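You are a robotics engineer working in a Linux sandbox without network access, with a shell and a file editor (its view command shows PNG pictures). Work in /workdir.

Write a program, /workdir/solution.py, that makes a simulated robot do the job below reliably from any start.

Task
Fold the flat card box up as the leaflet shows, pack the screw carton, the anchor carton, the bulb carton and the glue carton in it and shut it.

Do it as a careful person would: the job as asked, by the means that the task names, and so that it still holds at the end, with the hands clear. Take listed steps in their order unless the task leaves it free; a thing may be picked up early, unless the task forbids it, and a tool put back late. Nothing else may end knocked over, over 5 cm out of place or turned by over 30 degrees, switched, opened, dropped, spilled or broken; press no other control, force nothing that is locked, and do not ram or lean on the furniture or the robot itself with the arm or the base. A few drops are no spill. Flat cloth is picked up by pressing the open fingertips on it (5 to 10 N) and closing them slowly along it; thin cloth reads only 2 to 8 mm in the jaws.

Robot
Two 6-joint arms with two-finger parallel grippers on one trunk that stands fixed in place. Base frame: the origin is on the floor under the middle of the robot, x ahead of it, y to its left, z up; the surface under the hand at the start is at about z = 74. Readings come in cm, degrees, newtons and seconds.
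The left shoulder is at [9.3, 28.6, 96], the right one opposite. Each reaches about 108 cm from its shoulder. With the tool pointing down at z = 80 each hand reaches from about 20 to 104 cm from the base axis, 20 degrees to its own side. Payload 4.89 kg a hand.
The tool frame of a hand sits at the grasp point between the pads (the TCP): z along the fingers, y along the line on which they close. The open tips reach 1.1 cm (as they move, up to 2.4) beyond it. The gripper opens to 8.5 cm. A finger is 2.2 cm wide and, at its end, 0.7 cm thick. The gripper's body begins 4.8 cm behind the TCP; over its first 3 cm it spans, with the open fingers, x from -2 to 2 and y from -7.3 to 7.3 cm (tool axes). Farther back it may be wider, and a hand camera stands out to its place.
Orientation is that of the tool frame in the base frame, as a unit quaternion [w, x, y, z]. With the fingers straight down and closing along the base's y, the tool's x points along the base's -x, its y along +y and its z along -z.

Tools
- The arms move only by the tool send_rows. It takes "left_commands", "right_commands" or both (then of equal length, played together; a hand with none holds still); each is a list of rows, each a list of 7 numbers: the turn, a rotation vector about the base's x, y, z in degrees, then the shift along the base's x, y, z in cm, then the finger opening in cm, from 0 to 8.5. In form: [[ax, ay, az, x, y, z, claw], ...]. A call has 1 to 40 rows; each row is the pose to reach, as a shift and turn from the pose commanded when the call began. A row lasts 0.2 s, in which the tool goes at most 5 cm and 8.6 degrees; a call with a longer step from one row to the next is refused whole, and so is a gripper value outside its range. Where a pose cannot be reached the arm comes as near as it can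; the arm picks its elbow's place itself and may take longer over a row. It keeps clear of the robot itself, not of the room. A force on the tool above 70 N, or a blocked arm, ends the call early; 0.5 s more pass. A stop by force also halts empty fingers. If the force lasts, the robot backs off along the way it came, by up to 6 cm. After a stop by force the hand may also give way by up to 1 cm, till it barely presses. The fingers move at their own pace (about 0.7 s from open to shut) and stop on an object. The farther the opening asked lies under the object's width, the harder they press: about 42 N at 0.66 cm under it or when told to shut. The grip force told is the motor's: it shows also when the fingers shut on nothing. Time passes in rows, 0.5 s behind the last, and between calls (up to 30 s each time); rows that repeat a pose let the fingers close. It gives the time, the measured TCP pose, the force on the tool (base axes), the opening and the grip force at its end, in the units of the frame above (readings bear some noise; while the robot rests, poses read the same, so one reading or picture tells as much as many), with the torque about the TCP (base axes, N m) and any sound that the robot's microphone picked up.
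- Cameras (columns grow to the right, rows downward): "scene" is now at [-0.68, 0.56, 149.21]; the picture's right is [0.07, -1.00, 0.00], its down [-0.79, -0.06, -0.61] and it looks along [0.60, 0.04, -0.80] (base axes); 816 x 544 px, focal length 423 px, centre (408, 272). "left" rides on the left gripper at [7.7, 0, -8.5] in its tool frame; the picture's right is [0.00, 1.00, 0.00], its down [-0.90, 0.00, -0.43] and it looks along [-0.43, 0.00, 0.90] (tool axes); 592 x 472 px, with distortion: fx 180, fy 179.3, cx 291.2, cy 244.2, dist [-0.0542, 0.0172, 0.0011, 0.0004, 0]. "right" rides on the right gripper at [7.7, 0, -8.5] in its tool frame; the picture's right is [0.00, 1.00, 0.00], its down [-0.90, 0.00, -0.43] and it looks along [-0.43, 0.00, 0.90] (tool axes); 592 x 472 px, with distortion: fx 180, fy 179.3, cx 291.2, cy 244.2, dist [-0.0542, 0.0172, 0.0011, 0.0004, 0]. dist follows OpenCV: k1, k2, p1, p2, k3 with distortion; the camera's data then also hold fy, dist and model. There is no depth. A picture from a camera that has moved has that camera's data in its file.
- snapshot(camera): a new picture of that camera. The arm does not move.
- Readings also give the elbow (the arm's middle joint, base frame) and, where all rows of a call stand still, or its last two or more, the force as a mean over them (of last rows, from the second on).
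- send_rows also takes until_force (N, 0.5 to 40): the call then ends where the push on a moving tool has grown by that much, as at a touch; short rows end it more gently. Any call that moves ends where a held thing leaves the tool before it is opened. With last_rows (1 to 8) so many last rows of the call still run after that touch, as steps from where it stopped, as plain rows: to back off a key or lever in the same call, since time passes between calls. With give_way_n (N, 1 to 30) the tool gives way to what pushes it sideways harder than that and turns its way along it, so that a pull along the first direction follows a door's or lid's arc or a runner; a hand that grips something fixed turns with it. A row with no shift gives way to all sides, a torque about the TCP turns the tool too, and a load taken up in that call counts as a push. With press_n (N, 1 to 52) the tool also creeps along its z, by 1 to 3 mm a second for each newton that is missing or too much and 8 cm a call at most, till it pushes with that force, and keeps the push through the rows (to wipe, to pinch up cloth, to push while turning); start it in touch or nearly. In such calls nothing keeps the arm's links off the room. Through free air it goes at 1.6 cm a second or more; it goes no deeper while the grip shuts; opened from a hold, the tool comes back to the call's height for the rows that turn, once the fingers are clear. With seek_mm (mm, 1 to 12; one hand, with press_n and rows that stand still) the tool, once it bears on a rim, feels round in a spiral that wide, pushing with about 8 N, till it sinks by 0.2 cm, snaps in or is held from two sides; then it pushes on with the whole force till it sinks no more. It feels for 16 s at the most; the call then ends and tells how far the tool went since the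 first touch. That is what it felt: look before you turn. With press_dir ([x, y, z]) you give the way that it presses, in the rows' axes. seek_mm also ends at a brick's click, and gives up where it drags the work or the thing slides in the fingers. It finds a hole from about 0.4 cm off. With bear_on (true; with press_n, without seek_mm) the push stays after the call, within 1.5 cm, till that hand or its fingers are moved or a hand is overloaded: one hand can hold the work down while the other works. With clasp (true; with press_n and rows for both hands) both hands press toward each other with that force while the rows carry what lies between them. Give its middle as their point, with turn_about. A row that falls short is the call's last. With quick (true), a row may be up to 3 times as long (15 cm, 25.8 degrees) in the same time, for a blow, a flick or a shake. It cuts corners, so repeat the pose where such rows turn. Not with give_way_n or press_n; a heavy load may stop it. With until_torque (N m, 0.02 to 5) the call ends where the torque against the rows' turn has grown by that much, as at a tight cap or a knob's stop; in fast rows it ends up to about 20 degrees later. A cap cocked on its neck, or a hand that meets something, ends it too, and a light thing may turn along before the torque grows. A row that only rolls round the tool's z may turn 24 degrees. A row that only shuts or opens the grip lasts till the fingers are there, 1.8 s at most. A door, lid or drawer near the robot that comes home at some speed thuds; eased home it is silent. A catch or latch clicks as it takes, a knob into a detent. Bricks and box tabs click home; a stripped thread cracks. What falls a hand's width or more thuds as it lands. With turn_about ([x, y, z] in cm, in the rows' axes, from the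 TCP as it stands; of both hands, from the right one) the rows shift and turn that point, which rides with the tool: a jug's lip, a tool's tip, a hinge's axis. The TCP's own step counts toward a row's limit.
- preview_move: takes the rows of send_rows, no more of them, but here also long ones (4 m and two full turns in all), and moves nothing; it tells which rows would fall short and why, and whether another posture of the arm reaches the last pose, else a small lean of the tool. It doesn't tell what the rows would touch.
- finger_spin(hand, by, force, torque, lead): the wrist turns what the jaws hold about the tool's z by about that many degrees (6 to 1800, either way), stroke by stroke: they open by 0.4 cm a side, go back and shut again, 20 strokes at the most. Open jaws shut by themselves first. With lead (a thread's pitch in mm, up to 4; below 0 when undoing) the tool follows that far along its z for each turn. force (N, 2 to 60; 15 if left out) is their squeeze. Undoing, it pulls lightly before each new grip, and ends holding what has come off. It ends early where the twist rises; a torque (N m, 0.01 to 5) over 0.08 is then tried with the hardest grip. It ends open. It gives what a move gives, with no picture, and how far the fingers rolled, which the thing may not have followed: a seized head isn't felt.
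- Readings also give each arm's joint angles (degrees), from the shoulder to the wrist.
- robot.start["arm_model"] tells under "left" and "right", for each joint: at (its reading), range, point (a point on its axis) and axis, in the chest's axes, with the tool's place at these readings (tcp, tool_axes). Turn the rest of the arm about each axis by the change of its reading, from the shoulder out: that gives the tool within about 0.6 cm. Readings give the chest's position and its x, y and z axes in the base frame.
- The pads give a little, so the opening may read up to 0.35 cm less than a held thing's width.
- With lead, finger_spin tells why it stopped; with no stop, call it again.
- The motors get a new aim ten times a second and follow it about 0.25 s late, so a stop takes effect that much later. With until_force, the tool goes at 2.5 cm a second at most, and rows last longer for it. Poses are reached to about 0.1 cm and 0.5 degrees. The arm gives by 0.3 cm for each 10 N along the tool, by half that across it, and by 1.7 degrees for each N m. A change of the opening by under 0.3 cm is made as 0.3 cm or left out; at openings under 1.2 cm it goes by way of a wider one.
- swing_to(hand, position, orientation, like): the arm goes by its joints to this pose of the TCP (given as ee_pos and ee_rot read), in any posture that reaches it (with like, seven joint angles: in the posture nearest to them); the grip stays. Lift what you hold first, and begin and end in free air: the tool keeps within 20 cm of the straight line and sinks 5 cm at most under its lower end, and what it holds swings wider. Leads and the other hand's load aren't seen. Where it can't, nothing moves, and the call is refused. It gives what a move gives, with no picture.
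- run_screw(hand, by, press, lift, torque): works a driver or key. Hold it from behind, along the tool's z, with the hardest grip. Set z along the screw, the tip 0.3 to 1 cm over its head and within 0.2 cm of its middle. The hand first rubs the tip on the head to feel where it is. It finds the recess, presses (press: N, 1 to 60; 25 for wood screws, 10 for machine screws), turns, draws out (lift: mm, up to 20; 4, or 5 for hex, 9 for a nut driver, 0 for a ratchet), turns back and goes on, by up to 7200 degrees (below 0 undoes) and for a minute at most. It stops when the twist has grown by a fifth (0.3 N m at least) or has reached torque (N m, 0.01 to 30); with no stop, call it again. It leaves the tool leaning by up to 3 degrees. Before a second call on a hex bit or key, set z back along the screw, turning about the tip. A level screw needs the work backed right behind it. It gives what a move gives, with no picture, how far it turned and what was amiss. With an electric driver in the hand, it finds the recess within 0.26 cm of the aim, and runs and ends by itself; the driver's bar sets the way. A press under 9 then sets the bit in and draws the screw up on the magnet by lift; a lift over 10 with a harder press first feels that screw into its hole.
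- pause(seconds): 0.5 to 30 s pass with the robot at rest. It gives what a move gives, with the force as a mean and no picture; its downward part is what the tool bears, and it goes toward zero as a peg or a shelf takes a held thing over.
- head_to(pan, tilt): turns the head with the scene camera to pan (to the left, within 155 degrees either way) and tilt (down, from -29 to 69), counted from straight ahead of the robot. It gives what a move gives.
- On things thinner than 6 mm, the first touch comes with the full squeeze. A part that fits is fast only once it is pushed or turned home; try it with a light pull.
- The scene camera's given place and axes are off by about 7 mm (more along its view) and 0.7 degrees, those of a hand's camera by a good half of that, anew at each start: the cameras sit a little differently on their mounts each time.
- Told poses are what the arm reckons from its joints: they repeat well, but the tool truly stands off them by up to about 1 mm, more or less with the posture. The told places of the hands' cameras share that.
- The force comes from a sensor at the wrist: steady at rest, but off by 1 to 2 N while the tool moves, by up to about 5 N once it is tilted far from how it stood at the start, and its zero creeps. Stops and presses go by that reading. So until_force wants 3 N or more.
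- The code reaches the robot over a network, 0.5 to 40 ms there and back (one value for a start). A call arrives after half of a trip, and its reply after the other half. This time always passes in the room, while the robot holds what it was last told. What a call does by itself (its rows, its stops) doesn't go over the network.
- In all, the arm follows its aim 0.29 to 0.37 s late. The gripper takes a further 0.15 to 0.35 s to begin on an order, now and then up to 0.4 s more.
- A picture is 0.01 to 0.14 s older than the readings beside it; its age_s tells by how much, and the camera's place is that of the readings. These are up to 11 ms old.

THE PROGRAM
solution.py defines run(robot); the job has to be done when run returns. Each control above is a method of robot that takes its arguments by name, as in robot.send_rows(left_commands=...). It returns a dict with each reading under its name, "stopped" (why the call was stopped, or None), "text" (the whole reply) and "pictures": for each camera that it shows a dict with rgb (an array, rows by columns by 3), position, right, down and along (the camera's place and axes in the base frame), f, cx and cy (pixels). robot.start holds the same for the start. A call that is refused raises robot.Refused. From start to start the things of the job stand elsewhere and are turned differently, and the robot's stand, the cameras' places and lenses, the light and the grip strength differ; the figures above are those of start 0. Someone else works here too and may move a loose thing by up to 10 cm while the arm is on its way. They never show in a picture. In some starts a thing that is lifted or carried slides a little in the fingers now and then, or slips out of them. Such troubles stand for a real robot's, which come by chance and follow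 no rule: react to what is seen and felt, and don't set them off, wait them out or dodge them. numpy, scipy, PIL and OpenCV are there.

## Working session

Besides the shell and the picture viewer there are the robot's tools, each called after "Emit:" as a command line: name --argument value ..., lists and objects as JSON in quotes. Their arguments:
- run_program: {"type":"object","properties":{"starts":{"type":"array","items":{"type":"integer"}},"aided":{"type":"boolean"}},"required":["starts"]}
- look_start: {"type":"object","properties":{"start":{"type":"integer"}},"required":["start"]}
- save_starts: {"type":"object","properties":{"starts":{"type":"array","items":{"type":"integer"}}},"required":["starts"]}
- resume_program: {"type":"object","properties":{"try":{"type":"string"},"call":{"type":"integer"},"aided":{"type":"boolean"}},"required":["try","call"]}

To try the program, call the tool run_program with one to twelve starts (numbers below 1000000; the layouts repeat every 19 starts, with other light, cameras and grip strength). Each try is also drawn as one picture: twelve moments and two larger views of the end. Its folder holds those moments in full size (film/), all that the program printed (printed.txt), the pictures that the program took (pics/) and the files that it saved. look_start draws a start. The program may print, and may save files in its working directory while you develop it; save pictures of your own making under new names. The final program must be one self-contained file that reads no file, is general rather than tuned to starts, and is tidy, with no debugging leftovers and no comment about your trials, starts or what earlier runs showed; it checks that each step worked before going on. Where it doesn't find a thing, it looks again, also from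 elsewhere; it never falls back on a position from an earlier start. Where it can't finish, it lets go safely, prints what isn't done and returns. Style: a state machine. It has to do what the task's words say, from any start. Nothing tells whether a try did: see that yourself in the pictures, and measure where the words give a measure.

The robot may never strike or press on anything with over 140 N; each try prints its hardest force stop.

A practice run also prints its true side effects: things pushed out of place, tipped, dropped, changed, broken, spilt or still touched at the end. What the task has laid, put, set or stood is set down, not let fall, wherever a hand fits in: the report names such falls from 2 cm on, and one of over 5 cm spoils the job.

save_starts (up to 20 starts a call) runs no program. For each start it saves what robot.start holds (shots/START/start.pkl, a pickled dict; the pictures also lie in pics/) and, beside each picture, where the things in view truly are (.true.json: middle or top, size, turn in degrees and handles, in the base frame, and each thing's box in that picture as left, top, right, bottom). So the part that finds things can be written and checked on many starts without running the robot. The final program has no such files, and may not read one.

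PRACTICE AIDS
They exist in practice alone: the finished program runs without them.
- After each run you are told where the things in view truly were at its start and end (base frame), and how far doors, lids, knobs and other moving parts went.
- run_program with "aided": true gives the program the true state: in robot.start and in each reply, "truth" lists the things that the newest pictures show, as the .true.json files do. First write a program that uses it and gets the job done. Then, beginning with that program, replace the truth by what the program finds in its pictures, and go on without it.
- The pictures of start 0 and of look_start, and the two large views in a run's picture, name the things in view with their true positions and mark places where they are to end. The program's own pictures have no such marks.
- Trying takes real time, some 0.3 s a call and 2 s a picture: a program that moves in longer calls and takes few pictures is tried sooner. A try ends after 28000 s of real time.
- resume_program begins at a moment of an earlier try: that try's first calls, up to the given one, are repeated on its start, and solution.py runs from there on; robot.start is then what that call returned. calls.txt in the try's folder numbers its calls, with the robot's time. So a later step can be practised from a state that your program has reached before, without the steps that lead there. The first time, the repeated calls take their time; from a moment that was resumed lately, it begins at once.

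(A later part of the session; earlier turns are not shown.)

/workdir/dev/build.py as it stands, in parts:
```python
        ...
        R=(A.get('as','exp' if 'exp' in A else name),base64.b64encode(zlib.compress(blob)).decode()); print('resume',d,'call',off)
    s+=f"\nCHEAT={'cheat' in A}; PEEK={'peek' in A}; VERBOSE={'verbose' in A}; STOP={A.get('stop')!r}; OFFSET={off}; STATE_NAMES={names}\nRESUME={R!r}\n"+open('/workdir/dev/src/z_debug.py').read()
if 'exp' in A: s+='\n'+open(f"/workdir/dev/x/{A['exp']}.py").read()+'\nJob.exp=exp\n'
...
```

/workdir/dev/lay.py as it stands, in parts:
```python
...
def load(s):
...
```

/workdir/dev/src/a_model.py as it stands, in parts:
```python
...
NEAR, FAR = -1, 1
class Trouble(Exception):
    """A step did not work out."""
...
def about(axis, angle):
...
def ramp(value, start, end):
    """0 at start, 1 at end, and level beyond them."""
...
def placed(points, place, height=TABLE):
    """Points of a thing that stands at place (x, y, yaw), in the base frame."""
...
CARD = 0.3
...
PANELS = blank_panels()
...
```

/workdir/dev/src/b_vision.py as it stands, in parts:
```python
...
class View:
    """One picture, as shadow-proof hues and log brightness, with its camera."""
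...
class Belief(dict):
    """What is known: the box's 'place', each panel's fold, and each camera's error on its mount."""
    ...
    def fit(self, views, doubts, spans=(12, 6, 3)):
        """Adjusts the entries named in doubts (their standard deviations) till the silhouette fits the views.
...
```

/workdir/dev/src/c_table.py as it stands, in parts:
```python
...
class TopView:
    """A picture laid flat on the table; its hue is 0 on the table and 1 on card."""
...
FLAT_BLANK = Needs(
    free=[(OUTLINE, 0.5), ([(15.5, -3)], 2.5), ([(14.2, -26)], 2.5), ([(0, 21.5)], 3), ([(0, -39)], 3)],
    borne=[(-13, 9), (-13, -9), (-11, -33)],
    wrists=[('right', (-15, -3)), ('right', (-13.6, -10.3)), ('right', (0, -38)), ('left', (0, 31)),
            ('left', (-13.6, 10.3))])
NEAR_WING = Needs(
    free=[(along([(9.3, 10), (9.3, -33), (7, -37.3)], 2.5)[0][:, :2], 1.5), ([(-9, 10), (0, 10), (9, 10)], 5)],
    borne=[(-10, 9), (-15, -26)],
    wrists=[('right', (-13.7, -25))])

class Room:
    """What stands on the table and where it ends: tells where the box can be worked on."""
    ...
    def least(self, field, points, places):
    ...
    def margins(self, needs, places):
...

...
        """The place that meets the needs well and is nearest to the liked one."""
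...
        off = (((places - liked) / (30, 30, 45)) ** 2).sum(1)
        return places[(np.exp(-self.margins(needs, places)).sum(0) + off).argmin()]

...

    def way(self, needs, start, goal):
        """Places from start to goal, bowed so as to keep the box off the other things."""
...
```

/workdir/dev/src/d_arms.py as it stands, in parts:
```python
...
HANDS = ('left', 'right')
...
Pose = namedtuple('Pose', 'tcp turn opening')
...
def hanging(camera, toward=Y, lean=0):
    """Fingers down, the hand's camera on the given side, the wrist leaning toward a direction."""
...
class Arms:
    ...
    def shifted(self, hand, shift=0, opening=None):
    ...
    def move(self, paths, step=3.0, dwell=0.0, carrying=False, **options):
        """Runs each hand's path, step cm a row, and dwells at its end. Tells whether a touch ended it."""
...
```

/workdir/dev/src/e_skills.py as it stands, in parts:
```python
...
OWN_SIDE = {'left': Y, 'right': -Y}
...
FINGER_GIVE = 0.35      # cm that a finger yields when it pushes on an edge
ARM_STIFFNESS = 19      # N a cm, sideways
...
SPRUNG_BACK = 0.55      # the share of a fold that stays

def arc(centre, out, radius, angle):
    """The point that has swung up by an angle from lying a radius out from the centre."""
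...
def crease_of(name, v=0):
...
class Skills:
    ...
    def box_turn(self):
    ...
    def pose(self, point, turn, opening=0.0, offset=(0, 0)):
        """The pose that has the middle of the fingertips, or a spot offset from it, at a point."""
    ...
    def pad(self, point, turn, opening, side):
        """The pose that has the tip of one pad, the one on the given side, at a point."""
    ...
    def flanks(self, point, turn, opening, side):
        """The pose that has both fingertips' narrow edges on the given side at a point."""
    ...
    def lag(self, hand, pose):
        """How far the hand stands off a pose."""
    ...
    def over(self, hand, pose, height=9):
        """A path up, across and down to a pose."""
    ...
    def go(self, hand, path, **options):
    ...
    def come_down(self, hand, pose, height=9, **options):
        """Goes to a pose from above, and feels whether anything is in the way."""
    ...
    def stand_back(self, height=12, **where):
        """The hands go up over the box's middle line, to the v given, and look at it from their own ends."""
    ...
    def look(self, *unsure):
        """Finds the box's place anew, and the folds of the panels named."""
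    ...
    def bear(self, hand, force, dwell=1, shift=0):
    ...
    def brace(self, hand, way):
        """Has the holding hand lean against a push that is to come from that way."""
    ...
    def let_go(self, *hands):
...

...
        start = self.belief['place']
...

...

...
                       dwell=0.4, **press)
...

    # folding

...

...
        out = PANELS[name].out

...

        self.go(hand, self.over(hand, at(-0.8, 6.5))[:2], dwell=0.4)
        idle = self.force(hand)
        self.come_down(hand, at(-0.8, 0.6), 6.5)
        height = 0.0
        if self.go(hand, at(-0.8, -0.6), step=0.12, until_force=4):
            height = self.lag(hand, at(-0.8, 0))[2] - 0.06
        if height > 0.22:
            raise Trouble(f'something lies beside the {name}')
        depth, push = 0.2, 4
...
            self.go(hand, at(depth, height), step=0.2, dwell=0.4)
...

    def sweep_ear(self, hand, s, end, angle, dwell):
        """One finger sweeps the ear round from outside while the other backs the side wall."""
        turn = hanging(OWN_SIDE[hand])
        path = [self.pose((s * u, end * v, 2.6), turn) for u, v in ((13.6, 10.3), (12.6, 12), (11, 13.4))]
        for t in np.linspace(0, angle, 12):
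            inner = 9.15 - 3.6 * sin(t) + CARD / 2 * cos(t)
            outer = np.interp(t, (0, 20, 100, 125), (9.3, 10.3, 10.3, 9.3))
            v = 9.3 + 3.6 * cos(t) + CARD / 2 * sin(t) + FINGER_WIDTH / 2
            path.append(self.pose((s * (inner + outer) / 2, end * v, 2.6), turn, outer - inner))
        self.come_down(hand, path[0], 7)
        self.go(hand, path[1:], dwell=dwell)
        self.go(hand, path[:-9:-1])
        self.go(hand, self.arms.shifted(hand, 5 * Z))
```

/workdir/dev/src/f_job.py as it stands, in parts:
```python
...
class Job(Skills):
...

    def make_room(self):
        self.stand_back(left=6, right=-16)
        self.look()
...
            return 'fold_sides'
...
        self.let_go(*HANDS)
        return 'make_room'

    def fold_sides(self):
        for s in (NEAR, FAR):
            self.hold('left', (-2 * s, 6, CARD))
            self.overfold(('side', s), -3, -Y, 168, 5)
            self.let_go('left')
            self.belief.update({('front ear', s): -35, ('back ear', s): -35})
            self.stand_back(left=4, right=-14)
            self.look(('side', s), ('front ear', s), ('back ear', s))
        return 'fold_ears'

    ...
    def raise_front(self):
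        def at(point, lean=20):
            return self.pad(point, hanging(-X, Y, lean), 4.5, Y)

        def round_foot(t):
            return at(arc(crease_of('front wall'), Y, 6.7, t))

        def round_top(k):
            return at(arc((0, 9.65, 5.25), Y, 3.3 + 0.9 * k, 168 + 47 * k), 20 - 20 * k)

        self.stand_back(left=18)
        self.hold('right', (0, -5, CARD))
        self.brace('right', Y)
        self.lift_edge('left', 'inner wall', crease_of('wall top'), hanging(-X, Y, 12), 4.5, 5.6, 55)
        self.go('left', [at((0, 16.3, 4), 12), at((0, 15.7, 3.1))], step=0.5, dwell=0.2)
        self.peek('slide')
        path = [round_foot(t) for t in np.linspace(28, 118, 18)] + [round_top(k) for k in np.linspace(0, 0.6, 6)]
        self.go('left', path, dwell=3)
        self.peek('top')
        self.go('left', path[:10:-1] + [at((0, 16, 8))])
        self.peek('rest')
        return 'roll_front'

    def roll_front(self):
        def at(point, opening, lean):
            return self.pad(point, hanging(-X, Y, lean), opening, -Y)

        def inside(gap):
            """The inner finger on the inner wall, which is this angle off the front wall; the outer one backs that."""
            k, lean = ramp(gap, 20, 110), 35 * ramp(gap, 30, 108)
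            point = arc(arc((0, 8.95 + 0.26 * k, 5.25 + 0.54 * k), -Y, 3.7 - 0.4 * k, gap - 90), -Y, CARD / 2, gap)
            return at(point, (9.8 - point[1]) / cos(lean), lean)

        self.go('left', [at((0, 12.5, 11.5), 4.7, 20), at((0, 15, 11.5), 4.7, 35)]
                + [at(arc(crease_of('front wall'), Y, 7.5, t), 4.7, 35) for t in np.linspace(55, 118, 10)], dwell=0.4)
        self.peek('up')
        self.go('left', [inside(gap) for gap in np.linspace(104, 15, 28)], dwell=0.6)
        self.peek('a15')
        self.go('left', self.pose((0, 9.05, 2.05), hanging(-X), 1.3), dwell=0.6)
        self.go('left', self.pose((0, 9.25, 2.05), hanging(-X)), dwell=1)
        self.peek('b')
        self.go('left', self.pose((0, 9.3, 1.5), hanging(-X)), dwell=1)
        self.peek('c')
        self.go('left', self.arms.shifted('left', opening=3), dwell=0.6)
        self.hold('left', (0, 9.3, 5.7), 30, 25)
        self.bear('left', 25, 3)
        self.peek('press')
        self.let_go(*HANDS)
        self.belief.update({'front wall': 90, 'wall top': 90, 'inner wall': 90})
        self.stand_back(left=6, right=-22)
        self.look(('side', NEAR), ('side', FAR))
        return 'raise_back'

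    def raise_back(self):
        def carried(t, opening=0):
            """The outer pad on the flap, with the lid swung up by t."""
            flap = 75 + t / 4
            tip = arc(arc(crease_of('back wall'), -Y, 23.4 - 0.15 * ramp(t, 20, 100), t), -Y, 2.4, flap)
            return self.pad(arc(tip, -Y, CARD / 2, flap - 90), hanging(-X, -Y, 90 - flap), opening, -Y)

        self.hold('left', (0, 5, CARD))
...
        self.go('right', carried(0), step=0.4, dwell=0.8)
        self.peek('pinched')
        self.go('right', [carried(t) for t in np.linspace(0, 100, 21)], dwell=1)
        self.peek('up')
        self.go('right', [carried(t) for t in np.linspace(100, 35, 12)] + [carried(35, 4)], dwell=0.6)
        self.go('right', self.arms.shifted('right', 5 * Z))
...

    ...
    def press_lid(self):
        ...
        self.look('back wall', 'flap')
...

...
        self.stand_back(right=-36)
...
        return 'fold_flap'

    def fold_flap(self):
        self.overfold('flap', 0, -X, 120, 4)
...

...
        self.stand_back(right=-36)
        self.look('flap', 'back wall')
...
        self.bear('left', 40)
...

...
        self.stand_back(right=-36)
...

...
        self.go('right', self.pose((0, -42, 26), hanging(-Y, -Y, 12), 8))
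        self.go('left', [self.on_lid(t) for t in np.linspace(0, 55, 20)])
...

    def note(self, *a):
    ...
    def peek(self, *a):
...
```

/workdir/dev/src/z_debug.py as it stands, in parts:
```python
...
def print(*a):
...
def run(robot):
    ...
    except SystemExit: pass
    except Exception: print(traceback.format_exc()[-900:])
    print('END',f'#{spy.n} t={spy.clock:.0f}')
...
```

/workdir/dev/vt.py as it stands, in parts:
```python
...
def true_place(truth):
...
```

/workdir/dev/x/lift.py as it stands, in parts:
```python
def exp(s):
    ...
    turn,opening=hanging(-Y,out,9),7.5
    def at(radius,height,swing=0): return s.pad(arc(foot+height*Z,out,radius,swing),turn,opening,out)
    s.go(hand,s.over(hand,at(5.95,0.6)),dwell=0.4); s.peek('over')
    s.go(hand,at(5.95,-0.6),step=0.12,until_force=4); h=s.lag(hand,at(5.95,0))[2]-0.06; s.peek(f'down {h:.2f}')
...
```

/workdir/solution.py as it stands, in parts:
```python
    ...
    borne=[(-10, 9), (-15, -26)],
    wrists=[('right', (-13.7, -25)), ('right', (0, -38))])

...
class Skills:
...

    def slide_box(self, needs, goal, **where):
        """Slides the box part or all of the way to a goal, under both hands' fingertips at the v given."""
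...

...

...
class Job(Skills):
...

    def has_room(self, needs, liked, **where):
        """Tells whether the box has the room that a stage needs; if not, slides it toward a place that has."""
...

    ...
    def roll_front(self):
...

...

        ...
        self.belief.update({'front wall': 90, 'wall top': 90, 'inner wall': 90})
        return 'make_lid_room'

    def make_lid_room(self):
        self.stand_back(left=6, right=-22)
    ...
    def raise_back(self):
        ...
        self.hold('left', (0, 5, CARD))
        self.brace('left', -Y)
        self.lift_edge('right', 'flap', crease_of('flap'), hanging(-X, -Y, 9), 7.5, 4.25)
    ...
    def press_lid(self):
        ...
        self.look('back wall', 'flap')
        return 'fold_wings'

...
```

```bash
cd /workdir/dev; cat > ed.py <<'E'
def sub(f,a,b,cnt=1):
    f='/workdir/dev/src/'+f; s=open(f).read(); assert a in s,(f,a); open(f,'w').write(s.replace(a,b,cnt))
def span(f,a,b,new):
    """replace from a up to (not including) b"""
    f='/workdir/dev/src/'+f; s=open(f).read(); i=s.index(a); j=s.index(b,i+1) if b else len(s); open(f,'w').write(s[:i]+new+s[j:])
E
python - <<'E'
from ed import *
span('e_skills.py','    def slide_box','    def sweep_ear','''    def drag(self, hands, needs, goal):
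        """Slides the box part or all of the way to a goal, under the fingertips that touch it."""
        start = self.belief['place']
        change = (goal - start) * SLIP
        change /= max(1, abs(change[2]) / 25, np.linalg.norm(change[:2]) / 12)
        press = {'press_n': 8, 'press_dir': [0, 0, -1]}
        self.arms.move({hand: self.arms.shifted(hand) for hand in hands}, dwell=1, **press)

        def riding(pose, place):
            turn = about(Z, place[2] - start[2])
            return Pose(placed((0, 0, 0), place) + turn.apply(pose.tcp - placed((0, 0, 0), start)),
                        turn * pose.turn, pose.opening)

        way = self.room.way(needs, start, start + change)
        self.arms.move({hand: [riding(self.arms.aim[hand], place) for place in way] for hand in hands},
                       dwell=0.4, **press)
        self.belief['place'] = start + change / SLIP

    # folding

    def lift_edge(self, hand, name, crease, turn, opening, length, angle):
        """Raises a flat panel: a fingertip pushes on its edge toward the crease and swings up about that.

        Gives the way back, on which the finger comes off the edge."""
        out = PANELS[name].out

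        def at(depth, height, swing=0, radius=length):
            return self.pad(arc((*crease[:2], height), out, radius, swing) - depth * out, turn, opening, out)

        self.go(hand, self.over(hand, at(-0.8, 6.5))[:2], dwell=0.4)
        idle = self.force(hand)
        self.come_down(hand, at(-0.8, 0.6), 6.5)
        height = 0.0
        if self.go(hand, at(-0.8, -0.6), step=0.12, until_force=4):
            height = self.lag(hand, at(-0.8, 0))[2] - 0.06
        if height > 0.22:
            raise Trouble(f'something lies beside the {name}')
        depth, push = 0.2, 4
        while push < EDGE_PUSH - 1.5 and depth < 1.5:
            depth += min(0.5, (EDGE_PUSH - push) / ARM_STIFFNESS)
            self.go(hand, at(depth, height), step=0.2, dwell=0.4)
            force = self.force(hand) - idle
            push = force @ out - 0.7 * max(force[2], 0)     # less the finger's drag on the table
        if push < 7:
            raise Trouble(f'the edge of the {name} is not where it was seen')
        slid = max(0, -self.lag(hand, at(0, height)) @ out - FINGER_GIVE)
        self.belief['place'] = self.belief['place'] - self.box_turn().apply(slid * out)
        self.go(hand, [at((depth - slid) * ramp(t, 65, 25), height, t, length - 0.35 * ramp(t, 25, 60))
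                       for t in angle * np.linspace(0, 1, 31)[1:] ** 1.2], dwell=1)
        self.note('lift', height, depth, force, push, slid, self.force(hand) - idle)
        return [at(0, height, angle - 35 * k, length - 0.35 + 0.9 * k * k) for k in np.linspace(0.2, 1, 6)]

    def pushing(self, name, v, camera, angle):
        """The pose that has a pad behind a panel when the panel is folded by this angle."""
        out = PANELS[name].out
        edge = arc(crease_of(name, v), out, PANELS[name].length, angle)
        tip = arc(arc(edge, out, -1.2, max(angle, 90)), out, CARD / 2, angle - 90)
        return self.pad(tip, hanging(camera, out, 9), 7.5, out)

    def push_up(self, name, v, camera, angle, dwell=0):
        """The right hand gets a pad behind a panel and folds it up by an angle, while the left one holds."""
        panel = PANELS[name]
        path = [self.pushing(name, v, camera, t) for t in np.linspace(max(self.belief[name] - 25, 17), angle, 20)]
        if self.belief[name] < 20:
            self.brace('left', panel.out)
            self.go('right', self.lift_edge('right', name, crease_of(name, v), hanging(camera, panel.out, 9), 7.5,
                                            panel.length, 72))
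        else:
            self.come_down('right', path[0])
        self.go('right', path, dwell=dwell)

    def overfold(self, name, v, camera, angle, dwell):
        """Folds a panel far enough past its place for it to stand there when it has sprung back."""
        self.push_up(name, v, camera, angle, dwell)
        self.note('over', self.force('right'))
        self.go('right', [self.pushing(name, v, camera, t) for t in np.linspace(angle, 0.42 * angle, 8)])
        self.go('right', self.arms.shifted('right', 4 * Z))
        self.belief[name] = SPRUNG_BACK * angle

''')
sub('e_skills.py',"SPRUNG_BACK = 0.55 ","EDGE_PUSH = 15.5        # N on a panel's edge, for friction to lift it\nSLIP = np.array([1.15, 1.15, 1.4])      # how much farther the fingertips go than the card under them\nSPRUNG_BACK = 0.55 ")
span('c_table.py','    def best_place','    def way','''    def best_place(self, needs, liked, yaws):
        """The place that meets the needs well and is nearest to the liked one."""
        places = np.reshape(np.meshgrid(np.arange(36, 60, 0.5), np.arange(-26, 2), yaws), (3, -1)).T
        off = (((places - liked) / (30, 30, 45)) ** 2).sum(1)
        return places[(np.exp(-self.margins(needs, places)).sum(0) + off).argmin()]

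    def will_do(self, needs, place, best):
        enough = min(self.margins(needs, best).min() - 0.6, 1.5)
        return self.margins(needs, place).min() > enough and abs(place[2] - best[2]) < 8

''')
sub('c_table.py',"""5),
          ([(0, -39)], 3)],""","5)],")
sub('c_table.py',"wrists=[('right', (-13.7, -25)), ('right', (0, -38))])","wrists=[('right', (-13.7, -25))])")
span('f_job.py','    def has_room','    def fold_sides','''    def make_room(self):
        self.stand_back(left=6, right=-16)
        self.look()
        goal = self.room.best_place(FLAT_BLANK, (50, -7, 0), range(-24, 25, 2))
        self.note('goal', goal, self.room.margins(FLAT_BLANK, [goal, self.belief['place']]).min(0))
        if self.room.will_do(FLAT_BLANK, self.belief['place'], goal):
            return 'fold_sides'
        self.arms.move({hand: self.over(hand, self.flanks(12.5 * side + 0.45 * Z, hanging(side, side, 8), 0, side))
                        for hand, side in OWN_SIDE.items()}, dwell=0.2)
        self.drag(HANDS, FLAT_BLANK, goal)
        self.let_go(*HANDS)
        return 'make_room'

''')
span('f_job.py','    def make_lid_room','    def raise_back','')
sub('f_job.py',"        return 'make_lid_room'","        self.stand_back(left=6, right=-22)\n        self.look(('side', NEAR), ('side', FAR))\n        return 'raise_back'")
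span('f_job.py',"        self.brace('left', -Y)","        self.go('right', carried(0), step","""        self.push_up('flap', 0, -X, 80)
        self.go('right', carried(0, 7), step=0.4)
""")
span('f_job.py',"        return 'fold_wings'","        self.go('right', self.pose((0, -42, 26)","""        return 'fold_far_wing'

    def fold_far_wing(self):
        self.overfold(('wing', FAR), -26, -Y, 166, 5)
        self.stand_back(right=-36)
        self.look(('wing', FAR), 'back wall', 'flap')
        return 'fold_flap'

    def fold_flap(self):
        self.overfold('flap', 0, -X, 120, 4)
        return 'make_wing_room'

    def make_wing_room(self):
        self.stand_back(right=-36)
        self.look('flap', 'back wall')
        place = self.belief['place']
        goal = self.room.best_place(NEAR_WING, place, [place[2]])
        self.note('goal', goal, self.room.margins(NEAR_WING, [goal, place]).min(0))
        if self.room.will_do(NEAR_WING, place, goal):
            return 'fold_near_wing'
        self.drag(['left'], NEAR_WING, goal)
        self.bear('left', 40)
        return 'make_wing_room'

    def fold_near_wing(self):
        self.overfold(('wing', NEAR), -26, -Y, 166, 5)
        self.stand_back(right=-36)
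        self.look(('wing', NEAR), 'back wall')
        return 'release_lid'

    def release_lid(self):
""")
E
cat > t1.py <<'E'
from vt import *
from lay import load
for s in range(19):
    try: D=pickle.load(open(f'../runs/035_start{s}/views.pkl','rb')); p=D[0][2]
    except: p=pickle.load(open(f'../shots/{s}/start.pkl','rb'))['pictures']['scene']
    T=load(s); tp=true_place(T.values()); v=View('scene',p); B=Belief(); B['place']=tp; B.fit([v],{'scene':(.8,.8,.8,1,1,1)},(16,12,6,3))
    R=Room(TopView(v,B)); g=R.best_place(FLAT_BLANK,(50,-7,0),range(-24,25,2)); g2=R.best_place(NEAR_WING,g,[g[2]])
    print(s,tp.round(),g,R.margins(FLAT_BLANK,g).min().round(1),'sup',R.least(R.support,[(0,12.5),(0,-12.5)],tp).round(1),'| wing',R.margins(NEAR_WING,g).min().round(1),g2,R.margins(NEAR_WING,g2).ravel().round(1))
E
python t1.py; python build.py cheat peek resume=040_start6:fold_sides
```

```text
0 [48. -5.  5.] [48. -9. -4.] 3.7 sup [15.9] | wing -0.9 [52. -5. -4.] [6.2 4.9 4.7 4.2]
1 [ 46. -16. -19.] [ 45.5 -16.    8. ] 1.6 sup [15.9] | wing 0.4 [ 48. -21.   8.] [ 6.6  3.4 10.6  3.4]
2 [ 48. -13. -17.] [ 44.5 -10.   -2. ] 3.6 sup [22.4] | wing -3.9 [50.5 -5.  -2. ] [ 4.   4.6 12.6  3.4]
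3 [ 55. -14. -39.] [ 49.5 -13.    0. ] 4.3 sup [15.4] | wing 1.1 [ 53.5 -13.    0. ] [10.7  6.7  7.   5. ]
4 [ 48. -18.  -9.] [45. -8. -2.] 4.6 sup [21.4] | wing -2.8 [49.5 -4.  -2. ] [5.5 2.9 8.6 2.9]
5 [ 44. -10.   1.] [ 42. -11.  -8.] 1.6 sup [21.3] | wing -8.4 [48. -3. -8.] [3.  0.2 8.  0.7]
6 [ 42. -18. -13.] [ 40. -10.  -4.] 1.0 sup [18.7] | wing -8.8 [47.5 -3.  -4. ] [ 1.9  1.6 10.2  1.1]
7 [ 40. -16.  -0.] [ 44.5 -15.  -14. ] 0.7 sup [19.1] | wing -8.9 [ 49.5  -6.  -14. ] [ 3.4 -0.4  7.6 -0.5]
8 [ 48. -18. -26.] [ 49.5 -17.    0. ] 4.0 sup [11.5] | wing 0.8 [ 53.5 -17.    0. ] [6.2 8.  7.7 4.8]
9 [ 46. -11.  22.] [ 47. -15.   0.] 3.0 sup [19.5] | wing -1.6 [ 51. -20.   0.] [ 5.7  2.5 14.   2.4]
10 [ 46. -19.  -5.] [ 45. -11.  -2.] 3.4 sup [23.6] | wing -3.7 [50.5 -5.  -2. ] [ 4.5  5.4 13.1  3.4]
11 [ 46. -15.   3.] [ 44. -11.   0.] 3.0 sup [24.] | wing -4.0 [49.5 -6.   0. ] [ 3.2  3.1 13.6  2.8]
12 [ 50. -10.  -9.] [ 49.5 -15.    2. ] 4.6 sup [17.] | wing 1.7 [ 52. -13.   2.] [6.9 4.3 6.4 4.4]
13 [ 44. -19.  23.] [ 45. -12.   6.] 3.1 sup [14.3] | wing -0.8 [ 49.5 -12.    6. ] [ 4.3  6.1 13.3  3.7]
14 [ 57. -14.   3.] [ 50. -11.   0.] 4.9 sup [24.4] | wing 1.9 [ 53.5 -11.    0. ] [8.2 9.  6.5 5.3]
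15 [ 44. -16.   9.] [ 43. -11.   0.] 2.2 sup [20.1] | wing -4.9 [ 49. -26.   0.] [ 4.7  1.3 12.9  1.7]
16 [38. -9. 20.] [ 45.5 -17.  -16. ] 0.7 sup [11.7] | wing -9.0 [ 52.5  -9.  -16. ] [ 2.2 -0.5  9.9  0.4]
17 [ 53. -17.  -5.] [50.5 -9.   0. ] 5.4 sup [21.1] | wing 2.8 [53. -9.  0.] [11.7  7.4  7.1  5.2]
18 [ 48. -14. -28.] [ 47. -11.   4.] 4.5 sup [15.7] | wing 0.5 [ 51. -10.   4.] [ 5.5 11.  12.   4.6]
resume /workdir/runs/040_start6 call 40
```

Emit:
resume_program --try "040_start6" --call 40 --aided true

```text
start 6: the program ran to its end; ended at 562 s after 223 calls; force stops 0; side effects: none; picture: runs/041_start6/film.png
truly, at the start (base frame, cm): flat card box middle [42.0, -18.3, 74.1], turned 167.0 degrees; screw carton middle [51.3, 18.3, 75.9], turned -111.0 degrees; flat card box inside top [42.0, -18.4, 74.3], turned 167.0 degrees; anchor carton middle [44.4, 20.6, 75.9], turned -108.0 degrees; bulb carton middle [37.6, 22.8, 76.2], turned -105.0 degrees; glue carton middle [30.8, 25.1, 75.8], turned -111.0 degrees; box leaflet middle [68.5, -22.6, 87.3], turned -94.0 degrees; flat card box left front ear middle [56.3, -9.0, 74.1], turned to -0.0 degrees (shut 90.0, open 0.0); flat card box left side middle [53.5, -21.0, 74.1], turned to 0.0 degrees (shut 90.0, open 0.0); flat card box front wall middle [44.9, -6.4, 74.1], turned to -0.0 degrees (shut 90.0, open 0.0); flat card box wall top middle [45.5, -3.6, 74.1], turned to -0.0 degrees (shut 90.0, open 0.0); flat card box inner wall middle [46.2, -0.8, 74.1], turned to 0.0 degrees (shut 90.0, open 0.0); flat card box left back ear middle [50.6, -32.8, 74.1], turned to 0.0 degrees (shut 90.0, open 0.0); goods board middle [41.0, 21.7, 74.4], turned -108.0 degrees;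 flat card box back wall middle [39.2, -30.2, 74.1], turned to -0.0 degrees (shut 90.0, open 0.0); flat card box right front ear middle [33.5, -3.7, 74.1], turned to -0.0 degrees (shut 90.0, open 0.0)
truly, at the end (base frame, cm): flat card box middle [45.3, -2.3, 74.1], turned -179.0 degrees; screw carton middle [51.3, 18.3, 75.9], turned -111.0 degrees; flat card box inside top [45.3, -2.5, 74.3], turned -179.0 degrees; anchor carton middle [44.4, 20.6, 75.9], turned -108.0 degrees; bulb carton middle [37.6, 22.8, 76.2], turned -105.0 degrees; glue carton middle [30.8, 25.1, 75.8], turned -111.0 degrees; flat card box inner wall middle [45.2, 8.7, 79.8], turned to 77.8 degrees (shut 90.0, open 0.0); flat card box wall top middle [45.2, 10.8, 78.3], turned to 26.6 degrees (shut 90.0, open 0.0); flat card box front wall middle [45.2, 9.1, 76.1], turned to 48.7 degrees (shut 90.0, open 0.0); flat card box right front ear middle [39.1, 7.0, 76.6], turned to 89.0 degrees (shut 90.0, open 0.0); flat card box left front ear middle [56.8, 10.1, 75.0], turned to 0.0 degrees (shut 90.0, open 0.0); flat card box right side middle [36.2, -2.4, 76.7], turned to 91.2 degrees (shut 90.0, open 0.0); flat card box left side middle [56.9, -2.2, 75.0], turned to 18.4 degrees (shut 90.0, open 0.0); goods board middle [41.0, 21.7, 74.4], turned -108.0 degrees; flat card box right back ear middle [39.1, -11.7, 76.6], turned to 89.0 degrees (shut 90.0, open 0.0); flat card box back wall middle [45.4, -14.5, 74.2], turned to 0.2 degrees (shut 90.0, open 0.0)
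truly, parts that move: flat card box left front ear turns from 90 (shut) to 0 (open) degrees: -0 at the start, -0 to -0 on the way, 0 at the end; flat card box left side turns from 90 (shut) to 0 (open) degrees: 0 at the start, 0 to 18.9 on the way, 18.4 at the end; flat card box front wall turns from 90 (shut) to 0 (open) degrees: -0 at the start, -0 to 90.7 on the way, 48.7 at the end; flat card box wall top turns from 90 (shut) to 0 (open) degrees: -0 at the start, -0 to 55 on the way, 26.6 at the end; flat card box inner wall turns from 90 (shut) to 0 (open) degrees: 0 at the start, 0 to 138.7 on the way, 77.8 at the end; flat card box left back ear turns from 90 (shut) to 0 (open) degrees: 0 at the start, 0 to 5 on the way, 1.2 at the end; flat card box back wall turns from 90 (shut) to 0 (open) degrees: -0 at the start, -0.1 to 90.5 on the way, 0.2 at the end; flat card box right front ear turns from 90 (shut) to 0 (open) degrees: -0 at the start, -66.5 to 154.7 on the way, 89 at the end
```

```bash
/workdir/dev/L
```

```text
08:48:05
##### 041_start6
== fold_sides #40 t=0
   lift 0.06 1.36 (-16.9,-3.0,3.8) 14.26 0.44 (-7.0,-0.97,5.2)
   over (-4.6,1.5,8.8)
  look #64 (40.0,-10.3,-3.2) off(0.07,0.04,-0.11) saw S-=92 FE-=-35 BE-=-34 | true S-=91 FE-=-34 BE-=-34 
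   lift 0.04 0.79 (15.3,-2.8,0.5) 14.94 0 (0.99,0.16,-0.5)
   over (-0.48,-0.33,0.1)
  look #86 (40.0,-10.3,-3.5) off(0.04,0.1,0.11) saw S+=64 FE+=-3 BE+=-16 | true S+=13 
== fold_ears #86 t=180
  look #122 (40.1,-10.3,-3.1) off(0.04,0.04,-0.2) saw S-=93 S+=12 FE-=94 FE+=121 BE-=97 BE+=39 | true FE-=89 BE-=89 
== raise_front #122 t=274
   lift 0.08 0.70 (-1.6,17.8,1.8) 16.58 0 (0.52,7.0,4.1)
  . slide #136 L (-1.0,4.0,3.0) 4.61 R (-3.0,-9.0,39.0) 6.77 WT=10 IW=77 off(0.1,0.15,0.03)
  . top #139 L (-0,0,4.0) 4.57 R (-2.0,-8.0,39.0) 6.73 FW=90 WT=13 IW=106 off(0.1,0.19,0.03)
  . rest #142 L (-1.0,1.0,1.0) 4.57 R (-3.0,-8.0,39.0) 6.73 FW=43 WT=4 IW=59 off(0.1,0.21,0.18)
== roll_front #142 t=320
  . up #145 L (-2.0,2.0,1.0) 4.68 R (-3.0,-7.0,39.0) 6.73 FW=88 WT=6 IW=74 off(0.1,0.21,0.18)
  . a15 #148 L (-2.0,5.0,12.0) 2.20 R (-2.0,-8.0,39.0) 6.73 FW=91 WT=16 IW=139 off(0.1,0.21,0.18)
  . b #152 L (2.0,3.0,3.0) 1.30 R (-3.0,-7.0,39.0) 6.73 WT=42 IW=129 off(0.1,0.23,0.18)
  . c #155 L (2.0,9.0,13.0) 0.94 R (-3.0,-7.0,39.0) 6.73 WT=55 IW=124 off(0.1,0.23,0.18)
  . press #162 L (-3.0,1.0,25.0) 6.34 R (-2.0,-6.0,39.0) 6.73 FE-=90 FW=49 WT=30 IW=94 off(0.12,0.25,0.04)
  look #168 (40.0,-10.0,-2.9) off(0.05,0.06,-0.16) saw S-=93 S+=12 | true WT=27 IW=78 
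== raise_back #168 t=359
   lift 0.06 0.81 (-0.23,-15.1,0) 15.13 0 (-0.26,-6.7,5.0)
  . pinched #185 L (-3.0,8.0,38.0) 6.73 R (1.0,4.0,-0) 0.29 FE-=89 LF=73 off(0.07,0.03,0.03)
  . up #188 L (-3.0,5.0,38.0) 6.70 R (2.0,-3.0,-9.0) 0.32 BW=90 LID=12 LF=-1 off(0.03,-0.1,-0.3)
  look #197 (40.0,-10.1,-2.7) off(0.01,-0.03,-0.2) saw BW=29 LF=23 | true BW=30 LF=24 
== press_lid #197 t=419
  look #205 (39.9,-10.3,-2.6) off(0.06,0.1,-0.05) tilt5 saw BW=5 LF=25 | true BE+=4 BW=5 LID=0 
== fold_far_wing #205 t=433
   lift 0.01 0.82 (15.6,0.7,-0.4) 15.58 0 (8.3,0.87,5.0)
   over (0.03,-0.7,4.5)
  look #222 (39.9,-10.2,-2.5) off(0.09,0.01,0.04) tilt4 saw W+=97 BW=4 LF=25 | true W+=96 
== fold_flap #222 t=474
   over (0.64,-3.2,0.9)
== make_wing_room #227 t=494
  look #231 (39.9,-10.2,-2.6) off(0.05,0.03,0.18) tilt4 saw LF=66 BW=4 | true LF=66 
   goal (47.0,-3.0,-2.6) (0.99,-8.5)
== make_wing_room #235 t=509
  look #239 (46.5,-2.5,-0.07) off(-0.03,0.12,0.18) saw LF=68 BW=-0 | true S+=19 BE+=3 BW=-0 
   goal (46.5,-4.0,-0.07) (0.74,0.6)
== fold_near_wing #239 t=511
   lift 0.00 1.12 (-17.5,-0.42,3.3) 15.19 0.14 (-8.2,-0.81,5.0)
   over (-1.6,0.1,3.7)
  look #256 (46.4,-2.5,0.32) off(0.04,0.07,0.29) saw W-=96 BW=-0 | true W-=93 
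== release_lid #256 t=552
  look #263 (45.3,-2.3,0.41) off(0.03,0.03,0.2) saw BW=-0 LF=62 | true BE+=1 
END #263 t=562
```

```bash
cd /workdir/dev; python - <<'E'
from ed import *
span('e_skills.py','    def lift_edge','        out = PANELS','''    def lift_edge(self, hand, name, crease, turn, opening, length):
        """Raises a flat panel to 60 degrees: a finger pushes on its edge toward the crease and swings up.

        The fingertip alone takes it only a little way; from there a second go has the edge on the pad."""
''')
sub('e_skills.py','''swing=0, radius=length):
            return self.pad(arc((*crease[:2], height), out, radius, swing)''','''swing=0):
            return self.pad(arc((*crease[:2], height), out, length, swing)''')
span('e_skills.py',"        self.go(hand, [at((depth - slid)","    def pushing",'''        depth -= slid
        self.go(hand, [at(depth, height, t) for t in range(2, 20, 2)], dwell=0.8)
        self.note('bite', height, depth, push, slid, self.force(hand) - idle)
        self.go(hand, [at(-0.4, height, 14), at(-0.4, height + 0.05)], step=0.5, dwell=0.2)
        self.peek('bitten', [hand])
        self.go(hand, [at(depth * ramp(t, 55, 20), height + 0.05 - 1.2 * ramp(t, 25, 60), t) for t in range(0, 61, 4)],
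                step=0.4)
        self.note('lift', self.force(hand) - idle)

''')
span('e_skills.py',"        path = [self.pushing(name, v, camera, t) for t in np.linspace(max(self.belief","    def overfold",'''        start = 60 if self.belief[name] < 20 else max(self.belief[name] - 25, 17)
        path = [self.pushing(name, v, camera, t) for t in np.linspace(start, angle, 2 + int(angle - start) // 7)]
        if self.belief[name] < 20:
            self.brace('left', panel.out)
            self.lift_edge('right', name, crease_of(name, v), hanging(camera, panel.out, 9), 7.5, panel.length)
        else:
            self.come_down('right', path[0])
        self.go('right', path, dwell=dwell)

''')
sub('e_skills.py','EDGE_PUSH = 15.5  ','EDGE_PUSH = 13    ')
sub('f_job.py',"4.5, 5.6, 55)","4.5, 5.6)")
sub('f_job.py',"[at((0, 16.3, 4), 12), at((0, 15.7, 3.1))]","[at((0, 16.3, 3.8), 12), at((0, 15.7, 3.1))]")
sub('z_debug.py',"traceback.format_exc()[-900:]","traceback.format_exc()[-330:]")
E
python build.py cheat peek stop=raise_back
```

```text
(no output)
```

Emit:
run_program --starts '[6,12,16]' --aided true

```text
start 6: the program ran to its end; ended at 341 s after 167 calls; force stops 0; side effects: none; picture: runs/042_start6/film.png
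truly, at the start (base frame, cm): flat card box middle [42.0, -18.3, 74.1], turned 167.0 degrees; screw carton middle [51.3, 18.3, 75.9], turned -111.0 degrees; flat card box inside top [42.0, -18.4, 74.3], turned 167.0 degrees; anchor carton middle [44.4, 20.6, 75.9], turned -108.0 degrees; bulb carton middle [37.6, 22.8, 76.2], turned -105.0 degrees; glue carton middle [30.8, 25.1, 75.8], turned -111.0 degrees; box leaflet middle [68.5, -22.6, 87.3], turned -94.0 degrees; flat card box left front ear middle [56.3, -9.0, 74.1], turned to -0.0 degrees (shut 90.0, open 0.0); flat card box left side middle [53.5, -21.0, 74.1], turned to 0.0 degrees (shut 90.0, open 0.0); flat card box front wall middle [44.9, -6.4, 74.1], turned to -0.0 degrees (shut 90.0, open 0.0); flat card box wall top middle [45.5, -3.6, 74.1], turned to -0.0 degrees (shut 90.0, open 0.0); flat card box inner wall middle [46.2, -0.8, 74.1], turned to 0.0 degrees (shut 90.0, open 0.0); flat card box left back ear middle [50.6, -32.8, 74.1], turned to 0.0 degrees (shut 90.0, open 0.0); goods board middle [41.0, 21.7, 74.4], turned -108.0 degrees; flat card box back wall middle [39.2, -30.2, 74.1], turned to -0.0 degrees (shut 90.0, open 0.0); flat card box right front ear middle [33.5, -3.7, 74.1], turned to -0.0 degrees (shut 90.0, open 0.0)
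truly, at the end (base frame, cm): flat card box middle [40.3, -9.9, 74.2], turned 178.0 degrees; screw carton middle [51.3, 18.3, 75.9], turned -111.0 degrees; flat card box inside top [40.3, -10.0, 74.3], turned 178.0 degrees; anchor carton middle [44.4, 20.6, 75.9], turned -108.0 degrees; bulb carton middle [37.6, 22.8, 76.2], turned -105.0 degrees; glue carton middle [30.8, 25.1, 75.8], turned -111.0 degrees; flat card box inner wall middle [40.7, 0.8, 80.3], turned to 35.2 degrees (shut 90.0, open 0.0); flat card box wall top middle [40.8, 2.9, 78.5], turned to 56.4 degrees (shut 90.0, open 0.0); flat card box front wall middle [40.7, 1.4, 76.2], turned to 51.3 degrees (shut 90.0, open 0.0); flat card box left front ear middle [46.8, -0.8, 76.6], turned to 90.8 degrees (shut 90.0, open 0.0); flat card box lid middle [39.5, -33.8, 74.1], turned to 0.0 degrees (shut 90.0, open 0.0); flat card box left side middle [49.4, -10.2, 76.7], turned to 91.7 degrees (shut 90.0, open 0.0); flat card box back wall middle [39.9, -22.1, 74.1], turned to -0.0 degrees (shut 90.0, open 0.0); flat card box right lid wing middle [28.7, -33.7, 74.2], turned to 0.0 degrees (shut 90.0, open 0.0); flat card box left lid wing middle [50.2, -34.5, 74.2], turned to 0.0 degrees (shut 90.0, open 0.0); flat card box lid flap middle [39.1, -45.0, 74.1], turned to 0.0 degrees (shut 90.0, open 0.0)
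truly, parts that move: flat card box left front ear turns from 90 (shut) to 0 (open) degrees: -0 at the start, -69.5 to 157.1 on the way, 90.8 at the end; flat card box left side turns from 90 (shut) to 0 (open) degrees: 0 at the start, 0 to 158.2 on the way, 91.7 at the end; flat card box front wall turns from 90 (shut) to 0 (open) degrees: -0 at the start, -0 to 91.2 on the way, 51.3 at the end; flat card box wall top turns from 90 (shut) to 0 (open) degrees: -0 at the start, -0 to 99.2 on the way, 56.4 at the end; flat card box inner wall turns from 90 (shut) to 0 (open) degrees: 0 at the start, 0 to 63.4 on the way, 35.2 at the end; flat card box left back ear turns from 90 (shut) to 0 (open) degrees: 0 at the start, -69.5 to 157.9 on the way, 90.4 at the end; flat card box back wall turns from 90 (shut) to 0 (open) degrees: -0 at the start, -0 to -0 on the way, -0 at the end; flat card box right front ear turns from 90 (shut) to 0 (open) degrees: -0 at the start, -0 to -0 on the way, -0 at the end

start 12: the program ran to its end; ended at 354 s after 166 calls; force stops 0; side effects: none; picture: runs/042_start12/film.png
truly, at the start (base frame, cm): flat card box middle [50.4, -10.4, 74.1], turned 171.0 degrees; screw carton middle [75.3, 26.7, 75.9], turned -68.0 degrees; flat card box inside top [50.4, -10.6, 74.3], turned 171.0 degrees; anchor carton middle [68.7, 23.7, 75.9], turned -65.0 degrees; bulb carton middle [62.2, 20.7, 76.2], turned -62.0 degrees; glue carton middle [55.6, 17.7, 75.8], turned -68.0 degrees; flat card box left side middle [62.0, -12.2, 74.1], turned to 0.0 degrees (shut 90.0, open 0.0); flat card box back wall middle [48.6, -22.5, 74.1], turned to -0.0 degrees (shut 90.0, open 0.0); flat card box left back ear middle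 [60.1, -24.2, 74.1], turned to 0.0 degrees (shut 90.0, open 0.0); flat card box front wall middle [52.3, 1.7, 74.1], turned to -0.0 degrees (shut 90.0, open 0.0); goods board middle [65.5, 22.2, 74.4], turned -65.0 degrees; flat card box left front ear middle [63.8, -0.1, 74.1], turned to -0.0 degrees (shut 90.0, open 0.0); flat card box right side middle [38.8, -8.7, 74.1], turned to 0.0 degrees (shut 90.0, open 0.0); flat card box wall top middle [52.7, 4.5, 74.1], turned to -0.0 degrees (shut 90.0, open 0.0); flat card box right back ear middle [37.0, -20.7, 74.1], turned to 0.0 degrees (shut 90.0, open 0.0); flat card box inner wall middle [53.1, 7.3, 74.1], turned to 0.0 degrees (shut 90.0, open 0.0)
truly, at the end (base frame, cm): flat card box middle [49.8, -14.5, 74.2], turned -176.0 degrees; screw carton middle [75.3, 26.7, 75.9], turned -68.0 degrees; flat card box inside top [49.8, -14.7, 74.3], turned -176.0 degrees; anchor carton middle [68.7, 23.7, 75.9], turned -65.0 degrees; bulb carton middle [62.2, 20.7, 76.2], turned -62.0 degrees; glue carton middle [55.6, 17.7, 75.8], turned -68.0 degrees; flat card box inner wall middle [49.0, -3.9, 80.3], turned to 36.0 degrees (shut 90.0, open 0.0); flat card box wall top middle [48.9, -1.8, 78.5], turned to 56.3 degrees (shut 90.0, open 0.0); flat card box front wall middle [49.0, -3.3, 76.2], turned to 51.5 degrees (shut 90.0, open 0.0); flat card box right front ear middle [43.0, -5.6, 76.7], turned to 89.6 degrees (shut 90.0, open 0.0); flat card box left front ear middle [55.3, -4.7, 76.7], turned to 89.0 degrees (shut 90.0, open 0.0); flat card box lid middle [51.4, -38.4, 74.1], turned to 0.0 degrees (shut 90.0, open 0.0); flat card box right side middle [40.7, -15.1, 76.7], turned to 90.6 degrees (shut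 90.0, open 0.0); flat card box left side middle [58.9, -13.9, 76.7], turned to 90.6 degrees (shut 90.0, open 0.0); flat card box back wall middle [50.6, -26.7, 74.1], turned to -0.0 degrees (shut 90.0, open 0.0); flat card box right lid wing middle [40.8, -39.5, 74.2], turned to 0.0 degrees (shut 90.0, open 0.0)
truly, parts that move: flat card box left side turns from 90 (shut) to 0 (open) degrees: 0 at the start, 0 to 158.2 on the way, 90.6 at the end; flat card box back wall turns from 90 (shut) to 0 (open) degrees: -0 at the start, -0 to -0 on the way, -0 at the end; flat card box left back ear turns from 90 (shut) to 0 (open) degrees: 0 at the start, -69.7 to 156 on the way, 90.2 at the end; flat card box front wall turns from 90 (shut) to 0 (open) degrees: -0 at the start, -0 to 90.7 on the way, 51.5 at the end; flat card box left front ear turns from 90 (shut) to 0 (open) degrees: -0 at the start, -69.7 to 155.6 on the way, 89 at the end; flat card box right side turns from 90 (shut) to 0 (open) degrees: 0 at the start, 0 to 158.3 on the way, 90.6 at the end; flat card box wall top turns from 90 (shut) to 0 (open) degrees: -0 at the start, -0 to 98.2 on the way, 56.3 at the end; flat card box right back ear turns from 90 (shut) to 0 (open) degrees: 0 at the start, -69.9 to 154.8 on the way, 89.3 at the end

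start 16: the program ran to its end; ended at 358 s after 172 calls; force stops 0; side effects: none; picture: runs/042_start16/film.png
truly, at the start (base frame, cm): flat card box middle [37.6, -9.3, 74.1], turned -160.0 degrees; screw carton middle [34.4, 30.0, 75.9], turned 38.0 degrees; flat card box inside top [37.6, -9.5, 74.3], turned -160.0 degrees; anchor carton middle [39.1, 24.5, 75.9], turned 41.0 degrees; bulb carton middle [43.9, 19.1, 76.2], turned 44.0 degrees; glue carton middle [48.6, 13.6, 75.8], turned 38.0 degrees; goods board middle [41.5, 21.8, 74.4], turned 41.0 degrees; flat card box left side middle [48.6, -5.2, 74.1], turned to 0.0 degrees (shut 90.0, open 0.0); flat card box left back ear middle [52.7, -16.7, 74.1], turned to 0.0 degrees (shut 90.0, open 0.0); box leaflet middle [72.4, -26.4, 87.3], turned -102.0 degrees; flat card box left front ear middle [44.3, 6.2, 74.1], turned to -0.0 degrees (shut 90.0, open 0.0); flat card box back wall middle [41.8, -20.8, 74.1], turned to -0.0 degrees (shut 90.0, open 0.0); flat card box left lid wing middle [56.0, -28.4, 74.1], turned to 0.0 degrees (shut 90.0, open 0.0); flat card box front wall middle [33.3, 2.2, 74.1], turned to -0.0 degrees (shut 90.0, open 0.0); flat card box wall top middle [32.3, 4.9, 74.1], turned to -0.0 degrees (shut 90.0, open 0.0); flat card box lid middle [45.8, -31.7, 74.1], turned to 0.0 degrees (shut 90.0, open 0.0)
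truly, at the end (base frame, cm): flat card box middle [44.8, -17.3, 74.2], turned 164.0 degrees; screw carton middle [34.4, 30.0, 75.9], turned 38.0 degrees; flat card box inside top [44.7, -17.5, 74.3], turned 164.0 degrees; anchor carton middle [39.1, 24.5, 75.9], turned 41.0 degrees; bulb carton middle [43.9, 19.1, 76.2], turned 44.0 degrees; glue carton middle [48.6, 13.6, 75.8], turned 38.0 degrees; flat card box inner wall middle [48.4, -4.2, 81.2], turned to 0.9 degrees (shut 90.0, open 0.0); flat card box wall top middle [48.3, -4.8, 78.4], turned to 26.0 degrees (shut 90.0, open 0.0); flat card box front wall middle [47.8, -6.5, 76.1], turned to 50.6 degrees (shut 90.0, open 0.0); flat card box lid middle [38.4, -40.4, 74.1], turned to 0.0 degrees (shut 90.0, open 0.0); flat card box back wall middle [41.5, -29.1, 74.1], turned to -0.0 degrees (shut 90.0, open 0.0); flat card box right lid wing middle [28.0, -37.8, 74.2], turned to 0.1 degrees (shut 90.0, open 0.0); flat card box left lid wing middle [48.6, -43.6, 74.2], turned to 0.0 degrees (shut 90.0, open 0.0); flat card box lid flap middle [35.3, -51.2, 74.1], turned to 0.0 degrees (shut 90.0, open 0.0); flat card box left front ear middle [59.3, -8.7, 74.4], turned to 0.0 degrees (shut 90.0, open 0.0); flat card box left side middle [56.1, -20.5, 74.4], turned to 6.1 degrees (shut 90.0, open 0.0)
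truly, parts that move: flat card box left side turns from 90 (shut) to 0 (open) degrees: 0 at the start, 0 to 17.5 on the way, 6.1 at the end; flat card box left back ear turns from 90 (shut) to 0 (open) degrees: 0 at the start, 0 to 0 on the way, 0 at the end; flat card box left front ear turns from 90 (shut) to 0 (open) degrees: -0 at the start, -0 to -0 on the way, 0 at the end; flat card box back wall turns from 90 (shut) to 0 (open) degrees: -0 at the start, -0 to -0 on the way, -0 at the end; flat card box left lid wing turns from 90 (shut) to 0 (open) degrees: 0 at the start, 0 to 0 on the way, 0 at the end; flat card box front wall turns from 90 (shut) to 0 (open) degrees: -0 at the start, -0 to 139.4 on the way, 50.6 at the end; flat card box wall top turns from 90 (shut) to 0 (open) degrees: -0 at the start, -0 to 60.7 on the way, 26 at the end; flat card box lid turns from 90 (shut) to 0 (open) degrees: 0 at the start, 0 to 0 on the way, 0 at the end
```

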